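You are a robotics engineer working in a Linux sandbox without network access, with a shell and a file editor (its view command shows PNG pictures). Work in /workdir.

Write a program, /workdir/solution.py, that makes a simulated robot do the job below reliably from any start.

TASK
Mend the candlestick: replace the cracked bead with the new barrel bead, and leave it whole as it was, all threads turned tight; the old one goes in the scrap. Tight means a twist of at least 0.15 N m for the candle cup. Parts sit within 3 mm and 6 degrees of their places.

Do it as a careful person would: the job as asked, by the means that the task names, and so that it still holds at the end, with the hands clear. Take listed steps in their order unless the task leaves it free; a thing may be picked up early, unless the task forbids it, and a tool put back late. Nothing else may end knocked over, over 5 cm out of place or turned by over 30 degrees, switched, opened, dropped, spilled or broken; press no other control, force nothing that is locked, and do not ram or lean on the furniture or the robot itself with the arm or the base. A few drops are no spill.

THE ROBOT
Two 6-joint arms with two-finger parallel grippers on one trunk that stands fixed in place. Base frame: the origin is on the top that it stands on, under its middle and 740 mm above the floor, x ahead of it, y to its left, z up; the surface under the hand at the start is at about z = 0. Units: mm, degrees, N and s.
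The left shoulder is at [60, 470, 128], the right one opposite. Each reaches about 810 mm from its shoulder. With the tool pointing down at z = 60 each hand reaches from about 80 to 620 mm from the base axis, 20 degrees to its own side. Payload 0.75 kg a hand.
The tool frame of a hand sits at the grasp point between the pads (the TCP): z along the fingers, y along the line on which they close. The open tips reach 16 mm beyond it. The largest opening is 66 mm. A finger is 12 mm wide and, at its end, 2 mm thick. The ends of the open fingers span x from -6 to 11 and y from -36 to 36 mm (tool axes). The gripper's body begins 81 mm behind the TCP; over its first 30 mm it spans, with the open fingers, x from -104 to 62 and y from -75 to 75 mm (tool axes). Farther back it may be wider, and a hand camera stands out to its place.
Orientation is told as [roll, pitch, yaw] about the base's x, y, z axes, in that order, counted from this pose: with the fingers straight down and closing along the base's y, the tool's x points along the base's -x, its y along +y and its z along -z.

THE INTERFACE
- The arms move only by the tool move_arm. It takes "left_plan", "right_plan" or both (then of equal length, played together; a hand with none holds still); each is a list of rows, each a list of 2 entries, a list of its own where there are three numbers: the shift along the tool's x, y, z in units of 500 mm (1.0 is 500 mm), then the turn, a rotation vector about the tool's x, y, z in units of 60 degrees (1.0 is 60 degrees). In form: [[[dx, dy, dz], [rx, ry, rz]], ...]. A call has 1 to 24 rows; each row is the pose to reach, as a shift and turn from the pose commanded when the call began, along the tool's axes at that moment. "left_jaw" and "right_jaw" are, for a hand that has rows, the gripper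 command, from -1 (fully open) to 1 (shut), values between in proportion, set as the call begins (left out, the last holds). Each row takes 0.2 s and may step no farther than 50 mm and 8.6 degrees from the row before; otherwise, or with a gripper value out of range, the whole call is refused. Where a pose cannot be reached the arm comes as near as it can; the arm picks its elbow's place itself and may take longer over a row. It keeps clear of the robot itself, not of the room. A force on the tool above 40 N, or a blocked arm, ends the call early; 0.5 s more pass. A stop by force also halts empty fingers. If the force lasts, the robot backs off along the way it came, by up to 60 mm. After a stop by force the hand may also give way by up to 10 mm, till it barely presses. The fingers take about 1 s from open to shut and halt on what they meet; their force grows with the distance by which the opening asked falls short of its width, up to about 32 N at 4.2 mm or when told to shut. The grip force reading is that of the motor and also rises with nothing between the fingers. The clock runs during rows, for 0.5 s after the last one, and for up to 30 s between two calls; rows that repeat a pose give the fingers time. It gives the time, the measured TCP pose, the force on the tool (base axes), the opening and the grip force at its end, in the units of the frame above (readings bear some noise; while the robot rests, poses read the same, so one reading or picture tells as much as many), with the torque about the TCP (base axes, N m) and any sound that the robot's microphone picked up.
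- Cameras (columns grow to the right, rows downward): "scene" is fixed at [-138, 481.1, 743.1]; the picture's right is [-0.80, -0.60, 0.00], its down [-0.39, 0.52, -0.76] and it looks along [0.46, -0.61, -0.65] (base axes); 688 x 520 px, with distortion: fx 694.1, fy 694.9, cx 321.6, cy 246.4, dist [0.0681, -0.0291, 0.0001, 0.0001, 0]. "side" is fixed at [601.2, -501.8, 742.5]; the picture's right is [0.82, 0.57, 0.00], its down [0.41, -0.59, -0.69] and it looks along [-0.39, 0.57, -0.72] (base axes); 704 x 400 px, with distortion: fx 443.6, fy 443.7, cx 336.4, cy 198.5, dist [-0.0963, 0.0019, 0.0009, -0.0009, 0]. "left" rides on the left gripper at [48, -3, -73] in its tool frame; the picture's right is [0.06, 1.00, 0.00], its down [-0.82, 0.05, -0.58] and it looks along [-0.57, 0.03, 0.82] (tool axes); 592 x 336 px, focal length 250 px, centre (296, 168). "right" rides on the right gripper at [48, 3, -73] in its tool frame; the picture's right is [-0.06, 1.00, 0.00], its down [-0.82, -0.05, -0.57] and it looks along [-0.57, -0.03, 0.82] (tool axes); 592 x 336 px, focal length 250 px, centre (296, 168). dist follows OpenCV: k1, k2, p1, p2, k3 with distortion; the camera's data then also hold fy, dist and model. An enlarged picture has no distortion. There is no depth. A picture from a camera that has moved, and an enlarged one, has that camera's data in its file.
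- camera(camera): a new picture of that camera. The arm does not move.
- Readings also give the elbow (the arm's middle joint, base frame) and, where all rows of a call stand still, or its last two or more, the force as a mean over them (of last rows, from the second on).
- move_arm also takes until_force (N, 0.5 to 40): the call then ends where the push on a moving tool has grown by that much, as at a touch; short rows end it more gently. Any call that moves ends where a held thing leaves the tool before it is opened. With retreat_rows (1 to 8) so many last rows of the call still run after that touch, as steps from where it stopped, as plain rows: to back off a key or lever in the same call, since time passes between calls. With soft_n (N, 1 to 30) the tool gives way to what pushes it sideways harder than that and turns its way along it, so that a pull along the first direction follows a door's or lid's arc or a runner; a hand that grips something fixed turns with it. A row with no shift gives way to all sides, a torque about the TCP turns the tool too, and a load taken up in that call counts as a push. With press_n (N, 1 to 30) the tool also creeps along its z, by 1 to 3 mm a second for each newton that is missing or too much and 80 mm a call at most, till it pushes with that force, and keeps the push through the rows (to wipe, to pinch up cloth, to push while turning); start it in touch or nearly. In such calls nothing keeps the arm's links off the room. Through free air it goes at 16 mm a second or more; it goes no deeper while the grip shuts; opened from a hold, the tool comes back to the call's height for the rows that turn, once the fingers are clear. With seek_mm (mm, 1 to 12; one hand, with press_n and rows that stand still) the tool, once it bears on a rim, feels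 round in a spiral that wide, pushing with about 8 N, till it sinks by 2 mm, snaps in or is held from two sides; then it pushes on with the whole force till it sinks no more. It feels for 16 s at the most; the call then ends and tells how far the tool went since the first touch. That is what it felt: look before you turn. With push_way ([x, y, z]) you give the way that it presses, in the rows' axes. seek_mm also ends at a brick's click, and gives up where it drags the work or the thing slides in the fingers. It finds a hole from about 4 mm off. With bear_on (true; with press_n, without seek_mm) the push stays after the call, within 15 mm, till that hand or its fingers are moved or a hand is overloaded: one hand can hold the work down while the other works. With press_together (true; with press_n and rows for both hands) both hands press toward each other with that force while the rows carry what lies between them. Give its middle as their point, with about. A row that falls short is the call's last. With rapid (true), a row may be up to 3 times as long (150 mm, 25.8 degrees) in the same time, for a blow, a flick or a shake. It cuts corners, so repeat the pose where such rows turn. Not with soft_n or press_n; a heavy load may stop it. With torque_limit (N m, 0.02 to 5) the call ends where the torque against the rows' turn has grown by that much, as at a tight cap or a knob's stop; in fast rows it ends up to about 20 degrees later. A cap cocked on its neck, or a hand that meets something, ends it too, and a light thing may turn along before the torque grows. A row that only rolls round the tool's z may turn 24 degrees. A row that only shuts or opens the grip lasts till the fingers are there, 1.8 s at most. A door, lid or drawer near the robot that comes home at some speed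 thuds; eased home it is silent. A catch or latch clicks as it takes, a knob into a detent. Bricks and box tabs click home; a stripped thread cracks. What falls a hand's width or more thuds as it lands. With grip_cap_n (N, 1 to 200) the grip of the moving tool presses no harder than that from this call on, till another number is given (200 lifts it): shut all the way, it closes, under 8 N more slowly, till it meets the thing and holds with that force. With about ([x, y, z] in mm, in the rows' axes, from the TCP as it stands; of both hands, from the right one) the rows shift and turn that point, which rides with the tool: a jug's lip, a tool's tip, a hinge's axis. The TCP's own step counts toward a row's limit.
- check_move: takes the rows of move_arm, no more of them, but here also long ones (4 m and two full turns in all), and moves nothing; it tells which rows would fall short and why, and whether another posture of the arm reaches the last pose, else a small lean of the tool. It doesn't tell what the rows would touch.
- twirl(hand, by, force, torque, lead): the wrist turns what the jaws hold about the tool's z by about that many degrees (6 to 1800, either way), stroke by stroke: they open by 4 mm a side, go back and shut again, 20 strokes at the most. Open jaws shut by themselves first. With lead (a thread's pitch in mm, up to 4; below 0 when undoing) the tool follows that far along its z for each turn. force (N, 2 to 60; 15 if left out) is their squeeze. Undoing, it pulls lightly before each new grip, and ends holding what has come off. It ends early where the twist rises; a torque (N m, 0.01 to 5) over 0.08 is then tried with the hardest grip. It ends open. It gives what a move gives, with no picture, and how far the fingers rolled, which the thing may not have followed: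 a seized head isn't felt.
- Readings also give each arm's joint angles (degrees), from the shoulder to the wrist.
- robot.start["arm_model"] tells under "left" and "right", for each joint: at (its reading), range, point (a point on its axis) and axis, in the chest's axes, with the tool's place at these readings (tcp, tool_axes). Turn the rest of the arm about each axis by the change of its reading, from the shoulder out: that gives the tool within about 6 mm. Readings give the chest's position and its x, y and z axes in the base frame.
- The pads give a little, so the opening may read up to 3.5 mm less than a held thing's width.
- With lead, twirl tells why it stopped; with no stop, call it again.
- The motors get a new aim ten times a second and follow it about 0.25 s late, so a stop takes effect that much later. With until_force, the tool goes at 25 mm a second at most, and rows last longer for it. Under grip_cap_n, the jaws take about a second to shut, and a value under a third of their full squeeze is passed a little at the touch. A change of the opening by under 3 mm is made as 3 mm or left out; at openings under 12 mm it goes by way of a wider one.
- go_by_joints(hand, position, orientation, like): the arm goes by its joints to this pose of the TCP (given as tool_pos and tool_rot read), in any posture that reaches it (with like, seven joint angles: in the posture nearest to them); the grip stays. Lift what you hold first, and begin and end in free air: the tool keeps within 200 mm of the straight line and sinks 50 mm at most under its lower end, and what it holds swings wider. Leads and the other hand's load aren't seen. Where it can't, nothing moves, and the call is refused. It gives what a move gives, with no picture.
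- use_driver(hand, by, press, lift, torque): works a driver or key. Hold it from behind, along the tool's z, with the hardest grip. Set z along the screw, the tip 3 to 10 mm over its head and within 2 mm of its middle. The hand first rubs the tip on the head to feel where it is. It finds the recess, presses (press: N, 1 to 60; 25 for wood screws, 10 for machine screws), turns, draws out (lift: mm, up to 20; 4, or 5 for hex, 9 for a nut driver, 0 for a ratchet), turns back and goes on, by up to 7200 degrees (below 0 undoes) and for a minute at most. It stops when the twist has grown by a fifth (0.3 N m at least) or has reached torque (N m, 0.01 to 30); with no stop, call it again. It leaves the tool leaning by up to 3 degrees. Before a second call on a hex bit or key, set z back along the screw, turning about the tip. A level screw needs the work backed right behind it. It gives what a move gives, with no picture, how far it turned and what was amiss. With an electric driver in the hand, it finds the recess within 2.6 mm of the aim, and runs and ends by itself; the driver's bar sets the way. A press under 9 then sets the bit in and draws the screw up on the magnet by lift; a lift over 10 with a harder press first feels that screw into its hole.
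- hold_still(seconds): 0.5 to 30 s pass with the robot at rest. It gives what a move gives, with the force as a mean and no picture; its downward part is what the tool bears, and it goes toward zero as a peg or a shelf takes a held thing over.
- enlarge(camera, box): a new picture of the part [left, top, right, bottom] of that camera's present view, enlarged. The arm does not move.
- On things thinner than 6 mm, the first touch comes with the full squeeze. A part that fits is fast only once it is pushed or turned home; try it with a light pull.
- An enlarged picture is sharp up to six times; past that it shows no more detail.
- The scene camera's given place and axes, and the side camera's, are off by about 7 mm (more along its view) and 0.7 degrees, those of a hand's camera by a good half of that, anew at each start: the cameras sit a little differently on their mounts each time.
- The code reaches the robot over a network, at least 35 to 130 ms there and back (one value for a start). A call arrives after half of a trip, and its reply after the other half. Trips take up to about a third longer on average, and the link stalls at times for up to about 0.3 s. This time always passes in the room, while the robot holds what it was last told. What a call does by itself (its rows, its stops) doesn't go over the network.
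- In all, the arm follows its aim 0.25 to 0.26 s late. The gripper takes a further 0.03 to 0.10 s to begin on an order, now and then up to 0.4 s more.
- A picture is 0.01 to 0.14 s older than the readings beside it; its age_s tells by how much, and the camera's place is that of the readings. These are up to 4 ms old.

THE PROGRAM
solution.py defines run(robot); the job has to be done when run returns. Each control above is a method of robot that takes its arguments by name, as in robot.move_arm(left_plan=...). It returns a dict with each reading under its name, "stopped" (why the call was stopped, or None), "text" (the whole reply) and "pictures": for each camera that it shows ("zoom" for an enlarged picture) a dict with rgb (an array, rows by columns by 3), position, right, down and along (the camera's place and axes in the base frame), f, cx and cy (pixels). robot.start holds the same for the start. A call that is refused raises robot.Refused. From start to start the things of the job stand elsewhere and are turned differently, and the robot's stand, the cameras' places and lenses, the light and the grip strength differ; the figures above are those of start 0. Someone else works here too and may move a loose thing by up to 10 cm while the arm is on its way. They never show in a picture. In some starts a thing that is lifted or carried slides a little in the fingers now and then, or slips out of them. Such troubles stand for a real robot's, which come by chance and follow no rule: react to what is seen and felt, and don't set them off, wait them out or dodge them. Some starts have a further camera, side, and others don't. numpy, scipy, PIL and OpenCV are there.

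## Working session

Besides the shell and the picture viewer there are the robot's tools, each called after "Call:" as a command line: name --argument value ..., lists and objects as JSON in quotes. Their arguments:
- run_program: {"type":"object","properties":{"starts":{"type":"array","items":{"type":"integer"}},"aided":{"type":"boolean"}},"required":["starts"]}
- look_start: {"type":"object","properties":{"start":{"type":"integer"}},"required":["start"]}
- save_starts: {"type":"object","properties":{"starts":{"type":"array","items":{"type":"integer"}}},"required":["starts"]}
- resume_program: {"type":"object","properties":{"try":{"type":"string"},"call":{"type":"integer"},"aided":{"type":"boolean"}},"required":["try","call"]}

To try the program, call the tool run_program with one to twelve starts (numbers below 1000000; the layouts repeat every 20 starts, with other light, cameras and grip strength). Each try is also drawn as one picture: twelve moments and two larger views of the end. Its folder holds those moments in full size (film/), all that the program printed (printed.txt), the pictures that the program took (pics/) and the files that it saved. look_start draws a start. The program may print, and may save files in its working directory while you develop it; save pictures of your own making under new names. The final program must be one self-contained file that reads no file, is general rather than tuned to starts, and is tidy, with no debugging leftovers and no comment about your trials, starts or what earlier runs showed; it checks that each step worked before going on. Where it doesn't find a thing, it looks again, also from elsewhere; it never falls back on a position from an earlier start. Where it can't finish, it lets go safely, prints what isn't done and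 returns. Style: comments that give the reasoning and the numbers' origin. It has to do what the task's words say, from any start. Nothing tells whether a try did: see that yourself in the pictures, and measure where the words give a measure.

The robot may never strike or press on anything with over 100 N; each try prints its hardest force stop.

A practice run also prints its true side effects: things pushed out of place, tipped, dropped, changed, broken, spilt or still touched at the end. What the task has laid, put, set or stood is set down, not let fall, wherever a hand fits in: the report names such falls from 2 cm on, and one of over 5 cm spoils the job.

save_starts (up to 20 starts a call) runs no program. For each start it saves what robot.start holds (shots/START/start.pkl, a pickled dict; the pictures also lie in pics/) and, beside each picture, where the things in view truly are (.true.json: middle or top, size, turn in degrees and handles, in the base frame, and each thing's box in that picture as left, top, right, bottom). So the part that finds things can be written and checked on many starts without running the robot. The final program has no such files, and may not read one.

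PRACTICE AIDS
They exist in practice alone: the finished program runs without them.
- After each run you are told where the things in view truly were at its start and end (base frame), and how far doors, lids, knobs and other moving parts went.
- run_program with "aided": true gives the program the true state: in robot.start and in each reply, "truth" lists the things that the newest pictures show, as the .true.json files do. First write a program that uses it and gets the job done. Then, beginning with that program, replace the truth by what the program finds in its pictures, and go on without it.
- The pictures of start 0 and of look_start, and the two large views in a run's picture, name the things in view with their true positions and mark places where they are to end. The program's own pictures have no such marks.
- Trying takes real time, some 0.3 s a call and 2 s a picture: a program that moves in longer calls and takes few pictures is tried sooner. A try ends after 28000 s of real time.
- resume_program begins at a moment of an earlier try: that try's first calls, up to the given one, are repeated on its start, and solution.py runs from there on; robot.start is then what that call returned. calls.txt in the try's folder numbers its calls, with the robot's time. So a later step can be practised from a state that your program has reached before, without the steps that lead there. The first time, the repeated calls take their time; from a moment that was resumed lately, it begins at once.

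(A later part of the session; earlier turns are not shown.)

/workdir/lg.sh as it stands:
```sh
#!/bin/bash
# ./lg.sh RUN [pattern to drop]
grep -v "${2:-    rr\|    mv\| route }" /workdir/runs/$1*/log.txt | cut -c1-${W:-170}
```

Call:
run_program --starts '[31,36,38,20,25,30]' --aided true

```text
start 31: the program ran to its end; ended at 991 s after 610 calls; force stops 0; side effects: none; picture: runs/027_start31/film.png
truly, at the start (base frame, mm): green ball bead middle [355.0, 10.0, 46.0], turned -90.0 degrees; brass spacer middle [355.0, 10.0, 68.0], turned -90.0 degrees; barrel bead middle [331.0, 137.0, 15.0], turned 151.0 degrees; brass spacer middle [355.0, 10.0, 110.0], turned -90.0 degrees; orange ball bead middle [355.0, 10.0, 129.0], turned -90.0 degrees; purple cone bead middle [355.0, 10.0, 153.0], turned -90.0 degrees; drip pan middle [355.0, 10.0, 170.0], turned -90.0 degrees; candle cup middle [355.0, 10.0, 188.0], turned -90.0 degrees; cracked bead middle [355.0, 10.0, 89.0], turned -90.0 degrees; scrap top [190.0, 149.0, 4.0], turned -78.0 degrees; scrap tray middle [190.0, 149.0, 11.0], turned -78.0 degrees; candlestick foot middle [355.0, 10.0, 88.0], turned -90.0 degrees; leaflet middle [594.0, 31.0, 133.0], turned -93.0 degrees; bead board middle [350.0, -205.0, 3.0], turned -90.0 degrees
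truly, at the end (base frame, mm): green ball bead middle [355.0, 12.0, 46.0], turned -91.0 degrees; brass spacer middle [355.0, 12.0, 68.0], turned -91.0 degrees; barrel bead middle [355.0, 12.0, 89.0], turned 161.0 degrees; brass spacer middle [355.0, 12.0, 110.0], turned -91.0 degrees; orange ball bead middle [355.0, 12.0, 129.0], turned -92.0 degrees; purple cone bead middle [355.0, 12.0, 153.0], turned -92.0 degrees; drip pan middle [355.0, 13.0, 170.0], turned -92.0 degrees; candle cup middle [355.0, 12.0, 187.0], turned 140.0 degrees; cracked bead middle [187.0, 158.0, 19.0], turned -129.0 degrees; scrap top [190.0, 149.0, 4.0], turned -78.0 degrees; scrap tray middle [190.0, 149.0, 11.0], turned -78.0 degrees; bead board middle [351.0, -204.0, 3.0], turned -90.0 degrees; oval stone middle [243.0, 552.0, 14.0], turned -112.0 degrees; square stone middle [303.0, 552.0, 13.0], turned -101.0 degrees; square stone middle [243.0, 610.0, 13.0], turned -73.0 degrees; stone board middle [273.0, 610.0, 3.0], turned -90.0 degrees
Setback in "put on the new bead": no clear way for the right arm
Setback in "put on the new bead": no clear way for the right arm
Setback in "put on the new bead": no clear way for the right arm
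The candlestick is mended.
done 991.3 68

start 36: the program ran to its end; ended at 313 s after 193 calls; force stops 0; side effects: none; picture: runs/027_start36/film.png
truly, at the start (base frame, mm): green ball bead middle [305.0, -140.0, 46.0], turned -90.0 degrees; brass spacer middle [305.0, -140.0, 68.0], turned -90.0 degrees; barrel bead middle [374.0, -94.0, 15.0], turned 59.0 degrees; brass spacer middle [305.0, -140.0, 110.0], turned -90.0 degrees; orange ball bead middle [305.0, -140.0, 129.0], turned -90.0 degrees; purple cone bead middle [305.0, -140.0, 153.0], turned -90.0 degrees; drip pan middle [305.0, -140.0, 170.0], turned -90.0 degrees; candle cup middle [305.0, -140.0, 188.0], turned -90.0 degrees; cracked bead middle [305.0, -140.0, 89.0], turned -90.0 degrees; scrap top [198.0, 12.0, 4.0], turned 171.0 degrees; candlestick foot middle [305.0, -140.0, 88.0], turned -90.0 degrees; round stone middle [253.0, 460.0, 14.0], turned -90.0 degrees; square stone middle [253.0, 402.0, 13.0], turned -101.0 degrees; jewel box lid middle [375.0, 460.0, 23.0], turned -90.0 degrees; bead board middle [300.0, -355.0, 3.0], turned -90.0 degrees; square stone middle [193.0, 460.0, 13.0], turned -73.0 degrees
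truly, at the end (base frame, mm): green ball bead middle [305.0, -140.0, 46.0], turned -90.0 degrees; brass spacer middle [305.0, -140.0, 68.0], turned -90.0 degrees; barrel bead middle [374.0, -94.0, 15.0], turned 59.0 degrees; brass spacer middle [162.0, -164.0, 6.0], turned -74.0 degrees; orange ball bead middle [162.0, -92.0, 14.0], turned -68.0 degrees; purple cone bead middle [308.0, -296.0, 16.0], turned -109.0 degrees; drip pan middle [381.0, -381.0, 13.0], turned -128.0 degrees; candle cup middle [378.0, -296.0, 26.0], turned -6.0 degrees; cracked bead middle [200.0, 8.0, 19.0], turned -70.0 degrees; scrap top [198.0, 12.0, 4.0], turned 171.0 degrees; oval stone middle [193.0, 402.0, 14.0], turned -112.0 degrees; bead board middle [300.0, -355.0, 3.0], turned -90.0 degrees; square stone middle [193.0, 460.0, 13.0], turned -73.0 degrees; stone board middle [223.0, 460.0, 3.0], turned -90.0 degrees; candlestick foot middle [305.0, -140.0, 88.0], turned -90.0 degrees; jewel box lid middle [375.0, 460.0, 23.0], turned -90.0 degrees
Giving up: no hand can bring the new bead to the candlestick.
Not done: the new bead is not on the stick; the stick is not whole; the candle cup is not tight; the work is not checked.
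done 313.3 20

start 38: the program ran to its end; ended at 647 s after 426 calls; force stops 0; side effects: none; picture: runs/027_start38/film.png
truly, at the start (base frame, mm): green ball bead middle [355.0, -90.0, 46.0], turned -90.0 degrees; brass spacer middle [355.0, -90.0, 68.0], turned -90.0 degrees; barrel bead middle [276.0, -23.0, 15.0], turned -18.0 degrees; brass spacer middle [355.0, -90.0, 110.0], turned -90.0 degrees; orange ball bead middle [355.0, -90.0, 129.0], turned -90.0 degrees; purple cone bead middle [355.0, -90.0, 153.0], turned -90.0 degrees; drip pan middle [355.0, -90.0, 170.0], turned -90.0 degrees; candle cup middle [355.0, -90.0, 188.0], turned -90.0 degrees; cracked bead middle [355.0, -90.0, 89.0], turned -90.0 degrees; scrap top [386.0, 89.0, 4.0], turned -158.0 degrees; candlestick foot middle [355.0, -90.0, 88.0], turned -90.0 degrees; square stone middle [303.0, 452.0, 13.0], turned -101.0 degrees; round stone middle [303.0, 510.0, 14.0], turned -90.0 degrees; oval stone middle [243.0, 452.0, 14.0], turned -112.0 degrees; square stone middle [243.0, 510.0, 13.0], turned -73.0 degrees; bead board middle [350.0, -305.0, 3.0], turned -90.0 degrees
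truly, at the end (base frame, mm): green ball bead middle [356.0, -91.0, 46.0], turned -91.0 degrees; brass spacer middle [356.0, -91.0, 68.0], turned -91.0 degrees; barrel bead middle [356.0, -90.0, 89.0], turned -11.0 degrees; brass spacer middle [356.0, -91.0, 110.0], turned -93.0 degrees; orange ball bead middle [356.0, -90.0, 129.0], turned -92.0 degrees; purple cone bead middle [356.0, -90.0, 153.0], turned -94.0 degrees; drip pan middle [356.0, -90.0, 170.0], turned -92.0 degrees; candle cup middle [355.0, -91.0, 188.0], turned -138.0 degrees; cracked bead middle [386.0, 87.0, 19.0], turned -62.0 degrees; scrap top [386.0, 89.0, 4.0], turned -158.0 degrees; oval stone middle [243.0, 452.0, 14.0], turned -112.0 degrees; bead board middle [348.0, -301.0, 3.0], turned -90.0 degrees; square stone middle [303.0, 452.0, 13.0], turned -101.0 degrees; square stone middle [243.0, 510.0, 13.0], turned -73.0 degrees; stone board middle [273.0, 510.0, 3.0], turned -90.0 degrees; round stone middle [303.0, 510.0, 14.0], turned -90.0 degrees
The candlestick is mended.
done 647.1 42

start 20: the program ran to its end; ended at 675 s after 469 calls; force stops 0; side effects: none; picture: runs/027_start20/film.png
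truly, at the start (base frame, mm): green ball bead middle [305.0, -40.0, 46.0], turned -90.0 degrees; brass spacer middle [305.0, -40.0, 68.0], turned -90.0 degrees; barrel bead middle [264.0, 175.0, 15.0], turned -21.0 degrees; brass spacer middle [305.0, -40.0, 110.0], turned -90.0 degrees; orange ball bead middle [305.0, -40.0, 129.0], turned -90.0 degrees; purple cone bead middle [305.0, -40.0, 153.0], turned -90.0 degrees; drip pan middle [305.0, -40.0, 170.0], turned -90.0 degrees; candle cup middle [305.0, -40.0, 188.0], turned -90.0 degrees; cracked bead middle [305.0, -40.0, 89.0], turned -90.0 degrees; scrap top [365.0, 160.0, 4.0], turned -90.0 degrees; scrap tray middle [365.0, 160.0, 11.0], turned -90.0 degrees; candlestick foot middle [305.0, -40.0, 88.0], turned -90.0 degrees; bead board middle [300.0, -255.0, 3.0], turned -90.0 degrees; leaflet middle [547.0, -82.0, 133.0], turned -89.0 degrees; square stone middle [253.0, 502.0, 13.0], turned -101.0 degrees
truly, at the end (base frame, mm): green ball bead middle [305.0, -40.0, 46.0], turned -90.0 degrees; brass spacer middle [305.0, -40.0, 68.0], turned -90.0 degrees; barrel bead middle [306.0, -40.0, 89.0], turned -34.0 degrees; brass spacer middle [306.0, -40.0, 110.0], turned -157.0 degrees; orange ball bead middle [306.0, -39.0, 129.0], turned -90.0 degrees; purple cone bead middle [305.0, -40.0, 153.0], turned -92.0 degrees; drip pan middle [306.0, -40.0, 170.0], turned -91.0 degrees; candle cup middle [305.0, -40.0, 188.0], turned -115.0 degrees; cracked bead middle [365.0, 157.0, 19.0], turned 12.0 degrees; scrap top [365.0, 160.0, 4.0], turned -90.0 degrees; bead board middle [296.0, -250.0, 3.0], turned -90.0 degrees; oval stone middle [193.0, 502.0, 14.0], turned -112.0 degrees; square stone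 middle [253.0, 502.0, 13.0], turned -101.0 degrees; scrap tray middle [365.0, 160.0, 11.0], turned -90.0 degrees; square stone middle [193.0, 560.0, 13.0], turned -73.0 degrees; round stone middle [253.0, 560.0, 14.0], turned -90.0 degrees
Setback in "put the cracked bead in the scrap": the left arm was stopped: stopped in row 7 (left hand): the held thing left the tool; the commanded pose is now the measured one
Setback in "put on the spacer": the right arm was stopped: stopped in row 8 (right hand): the held thing left the tool; the commanded pose is now the measured one
The candlestick is mended.
done 675.1 46

start 25: the program ran to its end; ended at 675 s after 429 calls; force stops 0; side effects: none; picture: runs/027_start25/film.png
truly, at the start (base frame, mm): green ball bead middle [355.0, -90.0, 46.0], turned -90.0 degrees; brass spacer middle [355.0, -90.0, 68.0], turned -90.0 degrees; barrel bead middle [278.0, 110.0, 15.0], turned -115.0 degrees; brass spacer middle [355.0, -90.0, 110.0], turned -90.0 degrees; orange ball bead middle [355.0, -90.0, 129.0], turned -90.0 degrees; purple cone bead middle [355.0, -90.0, 153.0], turned -90.0 degrees; drip pan middle [355.0, -90.0, 170.0], turned -90.0 degrees; candle cup middle [355.0, -90.0, 188.0], turned -90.0 degrees; cracked bead middle [355.0, -90.0, 89.0], turned -90.0 degrees; scrap top [415.0, 110.0, 4.0], turned -90.0 degrees; candlestick foot middle [355.0, -90.0, 88.0], turned -90.0 degrees; scrap tray middle [415.0, 110.0, 11.0], turned -90.0 degrees; bead board middle [350.0, -305.0, 3.0], turned -90.0 degrees; leaflet middle [601.0, -39.0, 133.0], turned -92.0 degrees
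truly, at the end (base frame, mm): green ball bead middle [356.0, -91.0, 46.0], turned -91.0 degrees; brass spacer middle [356.0, -91.0, 68.0], turned -92.0 degrees; barrel bead middle [356.0, -91.0, 89.0], turned -135.0 degrees; brass spacer middle [356.0, -90.0, 110.0], turned -93.0 degrees; orange ball bead middle [356.0, -90.0, 129.0], turned -92.0 degrees; purple cone bead middle [356.0, -91.0, 153.0], turned -94.0 degrees; drip pan middle [356.0, -90.0, 170.0], turned -93.0 degrees; candle cup middle [356.0, -91.0, 188.0], turned -120.0 degrees; cracked bead middle [413.0, 112.0, 19.0], turned 8.0 degrees; scrap top [415.0, 110.0, 4.0], turned -90.0 degrees; oval stone middle [243.0, 452.0, 14.0], turned -112.0 degrees; bead board middle [348.0, -302.0, 3.0], turned -90.0 degrees; square stone middle [303.0, 452.0, 13.0], turned -101.0 degrees; square stone middle [243.0, 510.0, 13.0], turned -73.0 degrees; stone board middle [273.0, 510.0, 3.0], turned -90.0 degrees; round stone middle [303.0, 510.0, 14.0], turned -90.0 degrees
The candlestick is mended.
done 675.1 44

start 30: the program ran to its end; ended at 632 s after 422 calls; force stops 0; side effects: none; picture: runs/027_start30/film.png
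truly, at the start (base frame, mm): green ball bead middle [355.0, -140.0, 46.0], turned -90.0 degrees; brass spacer middle [355.0, -140.0, 68.0], turned -90.0 degrees; barrel bead middle [222.0, -88.0, 15.0], turned -7.0 degrees; brass spacer middle [355.0, -140.0, 110.0], turned -90.0 degrees; orange ball bead middle [355.0, -140.0, 129.0], turned -90.0 degrees; purple cone bead middle [355.0, -140.0, 153.0], turned -90.0 degrees; drip pan middle [355.0, -140.0, 170.0], turned -90.0 degrees; candle cup middle [355.0, -140.0, 188.0], turned -90.0 degrees; cracked bead middle [355.0, -140.0, 89.0], turned -90.0 degrees; scrap top [415.0, 60.0, 4.0], turned -90.0 degrees; round stone middle [303.0, 460.0, 14.0], turned -90.0 degrees; candlestick foot middle [355.0, -140.0, 88.0], turned -90.0 degrees; square stone middle [243.0, 460.0, 13.0], turned -73.0 degrees; square stone middle [303.0, 402.0, 13.0], turned -101.0 degrees; stone board middle [273.0, 460.0, 3.0], turned -90.0 degrees; oval stone middle [243.0, 402.0, 14.0], turned -112.0 degrees
truly, at the end (base frame, mm): green ball bead middle [355.0, -140.0, 46.0], turned -90.0 degrees; brass spacer middle [355.0, -140.0, 68.0], turned -90.0 degrees; barrel bead middle [356.0, -140.0, 89.0], turned -27.0 degrees; brass spacer middle [355.0, -139.0, 110.0], turned -90.0 degrees; orange ball bead middle [356.0, -140.0, 129.0], turned -91.0 degrees; purple cone bead middle [355.0, -139.0, 153.0], turned -92.0 degrees; drip pan middle [355.0, -140.0, 170.0], turned -96.0 degrees; candle cup middle [355.0, -140.0, 188.0], turned -121.0 degrees; cracked bead middle [420.0, 59.0, 19.0], turned -142.0 degrees; scrap top [415.0, 60.0, 4.0], turned -90.0 degrees; oval stone middle [243.0, 402.0, 14.0], turned -112.0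 degrees; square stone middle [303.0, 402.0, 13.0], turned -101.0 degrees; bead board middle [348.0, -352.0, 3.0], turned -91.0 degrees; stone board middle [273.0, 460.0, 3.0], turned -90.0 degrees; round stone middle [303.0, 460.0, 14.0], turned -90.0 degrees; candlestick foot middle [355.0, -140.0, 88.0], turned -90.0 degrees
Setback in "put on the orange bead": the right arm was stopped: stopped in row 6 (right hand): the held thing left the tool; the commanded pose is now the measured one
The candlestick is mended.
done 631.8 44
```

```bash
cd /workdir; ls runs | tail -7; W=170 ./lg.sh 027_start31 "    rr\|    mv" | grep -B6 -A9 "SETBACK" | head -70; grep " twist " runs/027_start31/log.txt | awk '{printf "%s ", $5}'; echo; grep " rise \| lean [0-9]* [0-9.]*$" runs/027_start31/log.txt | tr '\n' ';'
```

```text
026_start39
027_start20
027_start25
027_start30
027_start31
027_start36
027_start38
[267 491] route right 2 2.00 [15, 18]
[269 496]   fit [79] r ok 105/124 s5  bead [328.4 137.2  -0.0] 0.0 e[-3  0  0] t0
[274 503] reached new bead [-0.4 -0.6  0.1]
[277 507]   fit [80] r ok 96/124 s2  bead [328.1 136.1  36.3] 0.6 e[-4 -1  0] t0
[277 507] held new bead [ 1.0 -0.2 -1.1] 29.19
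[277 507] route left 0 5.50 [106, 25]
[279 511] SETBACK no clear way for the right arm
[279 511] ===== take stock
[282 514]   fit [81] r ok 97/123 s0  bead [329.4 136.3  37.4] 0.2 e[-4 -1  0] t1
[282 514] held new bead [ 1.1 -0.2 -1.3] 29.38
[282 514] route left 0 13.90 [27, 104]
[286 518]   fit [82, 83, 84] ssl ok 195/250 s18 stick [353.6  10.1  -0.0] 0.0 e[-1  0  0] t0
[286 518] ===== put on the new bead
[286 518] plan new bead right None None
[286 518] route left 0 6.20 [104, 26]
[288 522] SETBACK no clear way for the right arm
[288 522] ===== take stock
[291 525]   fit [85] r ok 95/123 s0  bead [329.6 136.3  38.3] 0.3 e[-4 -1  0] t1
[291 525] held new bead [ 1.0 -0.2 -1.2] 29.53
[291 525] route left 0 13.50 [27, 104]
[295 529]   fit [86, 87, 88] ssl ok 195/249 s1 stick [353.5  10.2  -0.0] 0.0 e[-1  0  0] t0
[295 529] ===== put on the new bead
[295 529] plan new bead right None None
[295 529] route left 0 6.60 [105, 26]
[297 534] SETBACK no clear way for the right arm
[297 534] ===== take stock
[300 536]   fit [89] r ok 95/123 s0  bead [330.1 134.9  36.4] 0.4 e[-4  0  0] t1
[300 536] held new bead [ 1.0 -0.2 -1.2] 29.59
[300 536] route left 0 14.90 [28, 105]
[304 540]   fit [90, 91, 92] ssl ok 198/251 s0 stick [353.5  10.2  -0.0] 0.0 e[-1  0  0] t0
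[304 540] ===== put on the new bead
[304 540] plan new bead right None None
[304 540] route left 0 7.60 [106, 27]
[306 545] route right 1 -11.70 [24, 19]
-0.01 0.05 0.11 0.11 0.26 0.02 0.06 0.20 0.15 0.10 0.05 0.12 0.23 0.24 0.24 0.20 0.25 0.31 0.29 0.29 0.30 0.41 
[31 52] lean 40 60;[133 251] rise 3.87 4.00;[133 251] lean 40 60;[175 328] rise 3.92 4.00;[451 752] lean 40 60;[535 912] rise 0.09 0.33;[535 912] lean 20 30;[594 980] rise -0.47 0.00;
```

```bash
cd /workdir && for s in 20 30; do echo "== $s"; W=175 ./lg.sh 027_start$s "    rr\| route " | grep -B5 -A16 "SETBACK" | sed 's/lag \[[^]]*\]//' | grep -v "mv l.* w 6[56]" ; done
```

```text
== 20
[202 331]     mv l [161.3   4.3  59.4] lean 29.4 F [0.5, -0.1, -5.2] Tz -0.04 w 34.50  
[203 331]   fit [52] l ok 100/128 s1  bead [161.8   3.3  37.2] 0.8 e[ 1 -1  0] t1
[203 331] held cracked bead [ 0.1 -0.0 -0.4] 30.16
[204 334]     mv l [243.7  55.5  67.7] lean 25.3 F [0.9, -1.3, 0.6] Tz -0.04 w 0.00  ['stopped in row 7 (left hand): the held thing le
[205 335]     mv l [243.4  55.8  67.5] lean 25.1 F [-0.4, -0.5, 0.4] Tz 0.07 w 0.00  
[205 335] SETBACK the left arm was stopped: stopped in row 7 (left hand): the held thing left the tool; the commanded pose is now the measured one
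[205 335] ===== take stock
[206 336]     mv l [243.4  55.7  67.6] lean 25.2 F [-0.8, 0.5, -0.9] Tz 0.01 w 51.50  
[207 337]     mv r [ 196.9 -299.9  280.6] lean 7.6 F [-0.4, 0.5, -0.5] Tz 0.02 w 52.00  
[208 340]     mv l [191.0 299.2 276.9] lean 4.0 F [-0.8, -0.8, -4.1] Tz -0.02 w 51.50  
[212 340]   fit [53, 54, 55, 56] sslr ok 411/491 s24 stick [304.1 -42.1  -0.0] 0.0
[217 340]   fit [57] r ok 76/96 s1  bead [136.0  -7.2  -0.0] 0.0 e[-1 -2  0] t180
[217 340] ===== put the cracked bead in the scrap
[217 340] plan cracked bead left 29 [364.0 156.0   4.0]
[218 346]     mv l [133.3  15.0  60.6] lean 28.9 F [0.6, 0.4, 2.8] Tz 0.11 w 55.50  
[219 346]   fit [58] l ok 107/130 s4  bead [137.5  -5.9  -0.0] 0.0 e[ 0 -1  0] t180
[220 348]     mv l [135.9  -0.9  31.2] lean 29.1 F [-0.9, 6.6, 0.7] Tz 0.01 w 55.50  
[221 350]     mv l [139.3  -5.0  23.2] lean 29.1 F [-0.6, 6.2, 0.6] Tz -0.04 w 55.50  
[222 351]     mv l [136.9  -4.3  23.4] lean 29.2 F [1.8, -7.0, -3.5] Tz 0.02 w 55.50  
[222 351] reached cracked bead [-0.3  0.2  0.6]
[223 352]     mv l [136.4  -4.3  23.5] lean 29.2 F [0.6, -5.8, -0.8] Tz 0.00 w 34.20  
[224 355]     mv l [136.1  -4.3  59.7] lean 28.8 F [1.1, 1.3, -5.2] Tz -0.06 w 34.20  
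--
[266 422]     mv r [170.1 -92.3  19.6] lean 15.0 F [-1.7, -4.4, 0.7] Tz 0.05 w 46.50  
[266 422] reached spacer [-0.3  1.0  0.7]
[267 423]     mv r [171.3 -92.0  19.4] lean 15.1 F [-0.3, -3.3, -0.1] Tz 0.03 w 25.50  
[268 425]     mv r [171.6 -92.2  56.3] lean 15.0 F [-0.8, -2.6, 0.2] Tz -0.01 w 0.00  ['stopped in row 8 (right hand): the held thing left t
[269 426]     mv r [172.8 -92.8  56.2] lean 14.9 F [0.1, 1.3, -1.8] Tz 0.03 w 0.00  
[269 426] SETBACK the right arm was stopped: stopped in row 8 (right hand): the held thing left the tool; the commanded pose is now the measured one
[269 426] ===== take stock
[270 427]     mv l [191.6 298.6 279.5] lean 4.7 F [1.0, -1.6, 0.0] Tz -0.00 w 52.20  
[271 428]     mv r [173.2 -92.7  56.6] lean 15.0 F [-1.0, 0.2, -1.3] Tz 0.03 w 51.80  
[272 432]     mv r [ 197.1 -303.3  281.9] lean 7.3 F [-0.5, -0.1, -3.5] Tz 0.08 w 51.80  
[276 432]   fit [71, 72, 73, 74] sslr ok 473/570 s4 stick [304.1 -42.2  -0.0] 0.0
[281 432]   fit [75] r ok 78/78 s0 pacer [130.2 -82.4   0.0] 0.0 e[-2 -3  0] t180
[281 432] ===== put on the spacer
[281 432] plan spacer right 15 None
[282 437]     mv r [130.8 -93.7  62.1] lean 15.6 F [-0.7, 0.2, 1.9] Tz 0.00 w 46.80  
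[283 437]   fit [76] r ok 117/117 s1 pacer [130.5 -82.5   0.0] 0.0 e[-1 -3  0] t180
[284 439]     mv r [130.8 -85.1  28.7] lean 15.2 F [0.7, 0.5, 3.4] Tz -0.07 w 46.80  
[285 440]     mv r [130.9 -83.4  19.4] lean 15.1 F [0.4, 0.3, 1.7] Tz -0.08 w 46.80  
[285 440] reached spacer [ 0.5 -0.3  0.5]
[286 442]     mv r [130.8 -83.2  19.3] lean 15.2 F [0.9, -0.6, 5.3] Tz 0.07 w 25.80  
[287 444]     mv r [131.1 -82.9  57.5] lean 15.0 F [0.7, 0.4, -4.4] Tz -0.01 w 25.80  
[288 444]   fit [77] r ok 95/114 s1 pacer [131.3 -82.2  37.5] 1.0 e[-1 -3  0] t180
== 30
[239 394]     mv r [ 338.8 -358.6   26.4] lean 14.9 F [0.5, 0.5, 2.9] Tz -0.01 w 53.90  
[239 394] reached orange bead [0.4 0.1 0.4]
[240 395]     mv r [ 338.9 -358.3   25.9] lean 15.1 F [1.4, -0.2, 2.9] Tz 0.01 w 33.60  
[241 397]     mv r [ 337.9 -358.0   55.0] lean 15.1 F [2.1, 2.3, -0.2] Tz -0.04 w 0.00  ['stopped in row 6 (right hand): the held thing left
[242 398]     mv r [ 337.8 -357.9   55.0] lean 15.1 F [-1.0, -0.2, 1.1] Tz -0.03 w 0.00  
[242 398] SETBACK the right arm was stopped: stopped in row 6 (right hand): the held thing left the tool; the commanded pose is now the measured one
[242 398] ===== take stock
[244 400]     mv r [ 337.7 -357.0   55.2] lean 15.2 F [-1.1, -0.3, 0.6] Tz -0.01 w 51.90  
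[246 407]     mv r [ 196.0 -296.8  279.5] lean 7.6 F [0.6, -0.8, -2.6] Tz 0.05 w 51.90  
[250 407]   fit [68, 69, 70, 71] sslr ok 614/707 s27 stick [ 356.3 -139.8   -0.0] 0.0 e[1 0 0] t0
[255 407]   fit [72] r ok 50/80 s0  bead [ 341.0 -362.0    6.0] 0.0 e[ 3 -1  0] t0
[255 407] ===== put on the orange bead
[255 407] plan orange bead right 15 None
[256 412]     mv r [ 333.5 -364.5   67.3] lean 15.4 F [0.5, 0.9, 3.2] Tz -0.02 w 55.00  
[257 412]   fit [73] r ok 126/129 s15  bead [ 339.8 -361.1    6.0] 0.0 e[2 0 0] t0
[258 415]     mv r [ 337.8 -360.0   34.8] lean 15.0 F [-1.4, 1.3, 2.4] Tz -0.02 w 55.00  
[259 416]     mv r [ 338.0 -362.6   33.9] lean 15.0 F [1.6, 0.2, 2.1] Tz -0.05 w 55.00  
[260 418]     mv r [ 340.9 -361.1   26.3] lean 15.2 F [0.5, -0.6, 2.5] Tz 0.04 w 55.00  
[260 418] reached orange bead [ 0.3 -0.3  0.3]
[261 419]     mv r [ 340.5 -361.6   25.6] lean 15.0 F [-1.6, -0.8, 3.3] Tz -0.02 w 33.60  
```

```bash
cd /workdir && wc -l src/*.py && cat mk.sh lg.sh sc.sh && cat src/a_geom.py
```

```text
  256 src/a_geom.py
  334 src/b_vision.py
   72 src/b_wplan.py
  292 src/c_arm.py
  306 src/d_bench.py
   97 src/dev.py
  556 src/e_job.py
    1 src/exp.py
 1914 total
#!/bin/bash
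# ./mk.sh [RUN CALL] [STOP]
cd /workdir; cat src/[a-e]_*.py src/dev.py src/exp.py > solution.py
if [ -n "$2" ]; then echo "RESUME=('$1',$2)" >> solution.py; else echo "RESUME=None" >> solution.py; fi
echo "STOP='$STOP'" >> solution.py
echo "EXTRA=dict($EXTRA)" >> solution.py
python3 -m py_compile solution.py
#!/bin/bash
# ./lg.sh RUN [pattern to drop]
grep -v "${2:-    rr\|    mv\| route }" /workdir/runs/$1*/log.txt | cut -c1-${W:-170}
#!/bin/bash
# compact: move lines followed by truth
grep -v "    rr\| route " /workdir/runs/$1*/log.txt | sed "s/lag \[[^]]*\]//; s/('andle cup', /cup(/; s/('tick foot', /foot(/; s/\.0,/,/g; s/\.0)/)/g; s/  */ /g" | awk '/ truth /{sub(/.*truth/,""); if($0!=last) printf "%s",$0; last=$0; next}{printf "\n%s",substr($0,1,130)}'
import cv2
import numpy as np

UP = np.array([0.0, 0.0, 1.0])
DEG = np.pi / 180


class Trouble(Exception):
    """A step could not be done, nor put right."""


class Setback(Exception):
    """A step went wrong in a way that a fresh look and another try may put right."""


# ---------------------------------------------------------------- geometry

def norm(v):
    return np.linalg.norm(v, axis=-1)


def unit(v):
    return v / (norm(v)[..., None] + 1e-12)


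def ramp(x, zero, one):
    return np.clip((x - zero) / (one - zero), 0, 1)


def rotation(vector):
    return cv2.Rodrigues(np.asarray(vector, float))[0]


def rotvec(matrix):
    return cv2.Rodrigues(np.ascontiguousarray(matrix))[0].ravel()


def squared_up(axes):
    """The rotation nearest to three rounded axes."""
    u, _, vt = np.linalg.svd(np.array(axes, float).T)
    return u @ vt


def angle(a, b):
    return np.arccos(np.clip(unit(a) @ unit(b), -1, 1)) / DEG


def heading(v):
    return np.arctan2(v[1], v[0]) / DEG


def level(azimuth):
    return np.array([np.cos(azimuth * DEG), np.sin(azimuth * DEG), 0.0])


def from_rpy(roll, pitch, yaw):
    """Tool axes, as columns, from the interface's three angles."""
    return (rotation([0, 0, yaw * DEG]) @ rotation([0, pitch * DEG, 0])
            @ rotation([roll * DEG, 0, 0]) @ np.diag([-1.0, 1.0, -1.0]))


def to_rpy(tool):
    m = tool @ np.diag([-1.0, 1.0, -1.0])
    return [np.arctan2(m[2, 1], m[2, 2]) / DEG, -np.arcsin(m[2, 0]) / DEG, np.arctan2(m[1, 0], m[0, 0]) / DEG]


def turn_between(a, b):
    """The least rotation that takes direction a to b."""
    return rotation(unit(np.cross(a, b)) * angle(a, b) * DEG)


def hand_axes(azimuth, lean):
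    """Fingers down, leaning forward along an azimuth; the jaws close level."""
    return from_rpy(0, -lean, azimuth)


def turns_about(point, axes=np.eye(3)):
    """Twists (turn, shift at the origin) of unit turns about lines through a point."""
    return np.vstack([axes, np.cross(point, axes.T).T])


def shifts_along(axes=np.eye(3)):
    return np.vstack([np.zeros((3, 3)), axes])


# ---------------------------------------------------------------- the parts

def rounded(radius, end_radius, height, power):
    """Profile of a bead with flat ends: power 2 gives a ball, power 1 a barrel."""
    t = np.linspace(-1, 1, 11)
    r = (radius ** power - (radius ** power - end_radius ** power) * t * t) ** (1 / power)
    return np.c_[r, (t + 1) * height / 2]


# Every part is turned about its bore. Each is given as convex pieces: a colour
# and a profile of (radius, height above the part's underside) in mm, measured
# from the parts' outlines in enlarged pictures.
SHAPES = {
    'foot': [('brass', [(56.1, 0), (56.1, 7.4), (50.5, 11.3), (14, 22)])],
    'green': [('green', rounded(20.2, 12.9, 32, 2))],
    'spacer': [('brass', [(11.5, 0), (13.35, 1.8), (13.35, 10.2), (11.5, 12)])],
    'barrel': [('blue', rounded(18.0, 12.6, 30, 1))],
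    'orange': [('orange', rounded(17.0, 10.4, 27, 2))],
    'purple': [('purple', [(8.75, 0), (14.5, 6), (14.5, 14), (8.75, 20)])],
    'pan': [('brass', [(10, 0), (24.9, 2.9), (27.8, 5.1), (27.8, 14)])],
    'cup': [('brass', [(8.9, 0), (8.9, 11)]),
            ('brass', [(8.9, 11), (14.4, 15), (14.4, 35.7)]),
            ('brass', [(14.4, 35.7), (15.9, 38.4), (15.9, 40)])],
    'rod': [('steel', [(3, 0), (3, 175), (2, 176)])],
}
RING = np.array([level(a) for a in np.arange(0, 360, 6)])


class Piece:
    """A convex solid of revolution, set at a height on its body's axis."""

    def __init__(self, colour, profile, height):
        self.colour = colour
        self.r, self.z = (np.array(profile, float) + [0, height]).T
        self.points = (self.r[:, None, None] * RING + self.z[:, None, None] * UP).reshape(-1, 3)
        # A sparser cloud, some 8 mm apart, for keeping clear of it.
        heights = np.linspace(self.z[0], self.z[-1], int((self.z[-1] - self.z[0]) / 7) + 2)
        self.skin = np.vstack([r * RING[::int(np.clip(75 / r, 2, 15))] + z * UP
                               for r, z in zip(np.interp(heights, self.z, self.r), heights)])

    def contains(self, local):
        radius = np.interp(local[..., 2], self.z, self.r, left=0, right=0)
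        return local[..., 0] ** 2 + local[..., 1] ** 2 < radius ** 2


# ---------------------------------------------------------------- what is believed

class Belief:
    """One Gaussian over all that is unsure: the arms' and cameras' errors and the things' places."""

    def __init__(self):
        self.x, self.cov = np.zeros(0), np.zeros((0, 0))

    def add(self, sigma):
        slots = len(self.x) + np.arange(len(sigma))
        self.x = np.pad(self.x, (0, len(sigma)))
        self.cov = np.pad(self.cov, (0, len(sigma)))
        self.reset(slots, 0, sigma)
        return slots

    def reset(self, slots, value, sigma):
        self.x[slots] = value
        self.cov[slots, :] = 0
        self.cov[:, slots] = 0
        self.cov[slots, slots] = np.square(sigma)

    def widen(self, slots, sigma):
        self.cov[slots, slots] += np.square(sigma)

    def spread(self, slots, twists):
        """Twists that belong to some slots, as columns of the whole state."""
        out = np.zeros((6, len(self.x)))
        out[:, slots] = twists
        return out


class Body:
    """A thing turned about its z axis. It rests in the room, or rides in a hand or on another body."""

    def __init__(self, belief, name, shapes):
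        self.belief, self.name = belief, name
        self.slots = belief.add(np.ones(6))
        self.pieces = [Piece(colour, profile, height) for shape, height in shapes for colour, profile in SHAPES[shape]]
        self.skin = np.vstack([piece.skin for piece in self.pieces])
        self.height = max(piece.z[-1] for piece in self.pieces)
        self.radius = max(piece.r.max() for piece in self.pieces)
        self.axes, self.holder, self.known = np.eye(3), None, False

    def put(self, base, sigma, tilt, axes=np.eye(3), holder=None):
        """Starts afresh from a pose in the room; the sigmas are in mm and degrees."""
        self.set_pose(base, axes, holder)
        self.belief.reset(self.slots, self.belief.x[self.slots], np.r_[np.full(3, tilt * DEG), np.ones(3) * sigma])

    def set_pose(self, base, axes, holder):
        middle = base + axes[:, 2] * self.height / 2
        if holder:
            origin, frame = holder.pose()
            middle, axes = frame.T @ (middle - origin), frame.T @ axes
        self.axes, self.holder, self.known = axes, holder, True
        self.belief.x[self.slots] = np.r_[0, 0, 0, middle]

    def hand_over(self, holder):
        """Changes what it rides with, keeping all that is known of its pose."""
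        before = self.twists()
        self.set_pose(*self.pose(), holder)
        after = self.twists()
        own = after[:, self.slots].copy()
        after[:, self.slots] = 0
        change = np.eye(len(self.belief.x))
        change[self.slots] = np.linalg.solve(own, before - after)
        self.belief.cov = change @ self.belief.cov @ change.T

    def stand_at(self, z):
        """It has settled upright on a level."""
        self.axes = np.eye(3)
        self.belief.reset(self.slots[[0, 1, 2, 5]], [0, 0, 0, z + self.height / 2], [0.02 * DEG] * 3 + [0.05])

    def unsettle(self, sigma, tilt=0.0):
        self.belief.widen(self.slots, np.r_[np.full(3, tilt * DEG), np.ones(3) * sigma])

    def pose(self):
        """The middle of the underside and the axes, in the room."""
        x = self.belief.x[self.slots]
        axes = rotation(x[:3]) @ self.axes
        base = x[3:] - axes[:, 2] * self.height / 2
        if self.holder:
            origin, frame = self.holder.pose()
            return origin + frame @ base, frame @ axes
        return base, axes

    def at(self, height=0.0):
        base, axes = self.pose()
        return base + height * axes[:, 2]

    def axis(self):
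        return self.pose()[1][:, 2]

    def cloud(self):
        base, axes = self.pose()
        return base + self.skin @ axes.T

    def twists(self):
        frame = self.holder.pose()[1] if self.holder else np.eye(3)
        own = np.hstack([turns_about(self.at(self.height / 2), frame), shifts_along(frame)])
        return self.belief.spread(self.slots, own) + (self.holder.twists() if self.holder else 0)


# ---------------------------------------------------------------- the hand's shape

# Least and greatest corners, in tool axes, of the fingers' rail, the bracket,
# the wrist and the camera: the interface's spans, split up by the hand's pictures.
HAND_BOXES = np.array([[(-30, -75, -111), (34, 75, -81)], [(-104, -38, -140), (34, 38, -81)],
                       [(-36, -42, -240), (36, 42, -111)], [(30, -22, -111), (66, 22, -62)]], float)
FINGER_TIP = 16.0


def hand_distance(points, opening, boxes=HAND_BOXES):
    """How far points (tool axes) are from the hand. Each finger is a wedge."""
    back, out = FINGER_TIP - points[..., 2], abs(points[..., 1]) - opening / 2
    distance = np.max([-back, back - 97, -out, 0.92 * (out - np.clip(2 + 0.42 * back, 2, 25)),
                       0.93 * (abs(points[..., 0] - 2.5) - np.clip(8.5 + 0.36 * back, 8.5, 28))], 0)
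    for low, high in boxes:
        distance = np.minimum(distance, norm(np.maximum(np.maximum(low - points, points - high), 0)))
    return distance


def hand_corners(opening):
    boxes = [(box[i, 0], box[j, 1], box[k, 2]) for box in HAND_BOXES for i, j, k in np.ndindex(2, 2, 2)]
    fingers = [(2.5 + i * half, j * (opening / 2 + thick), z)
               for half, thick, z in ((28, 25, -38), (8.5, 2, FINGER_TIP)) for i in (-1, 1) for j in (-1, 1)]
    return np.array(boxes + fingers)
```

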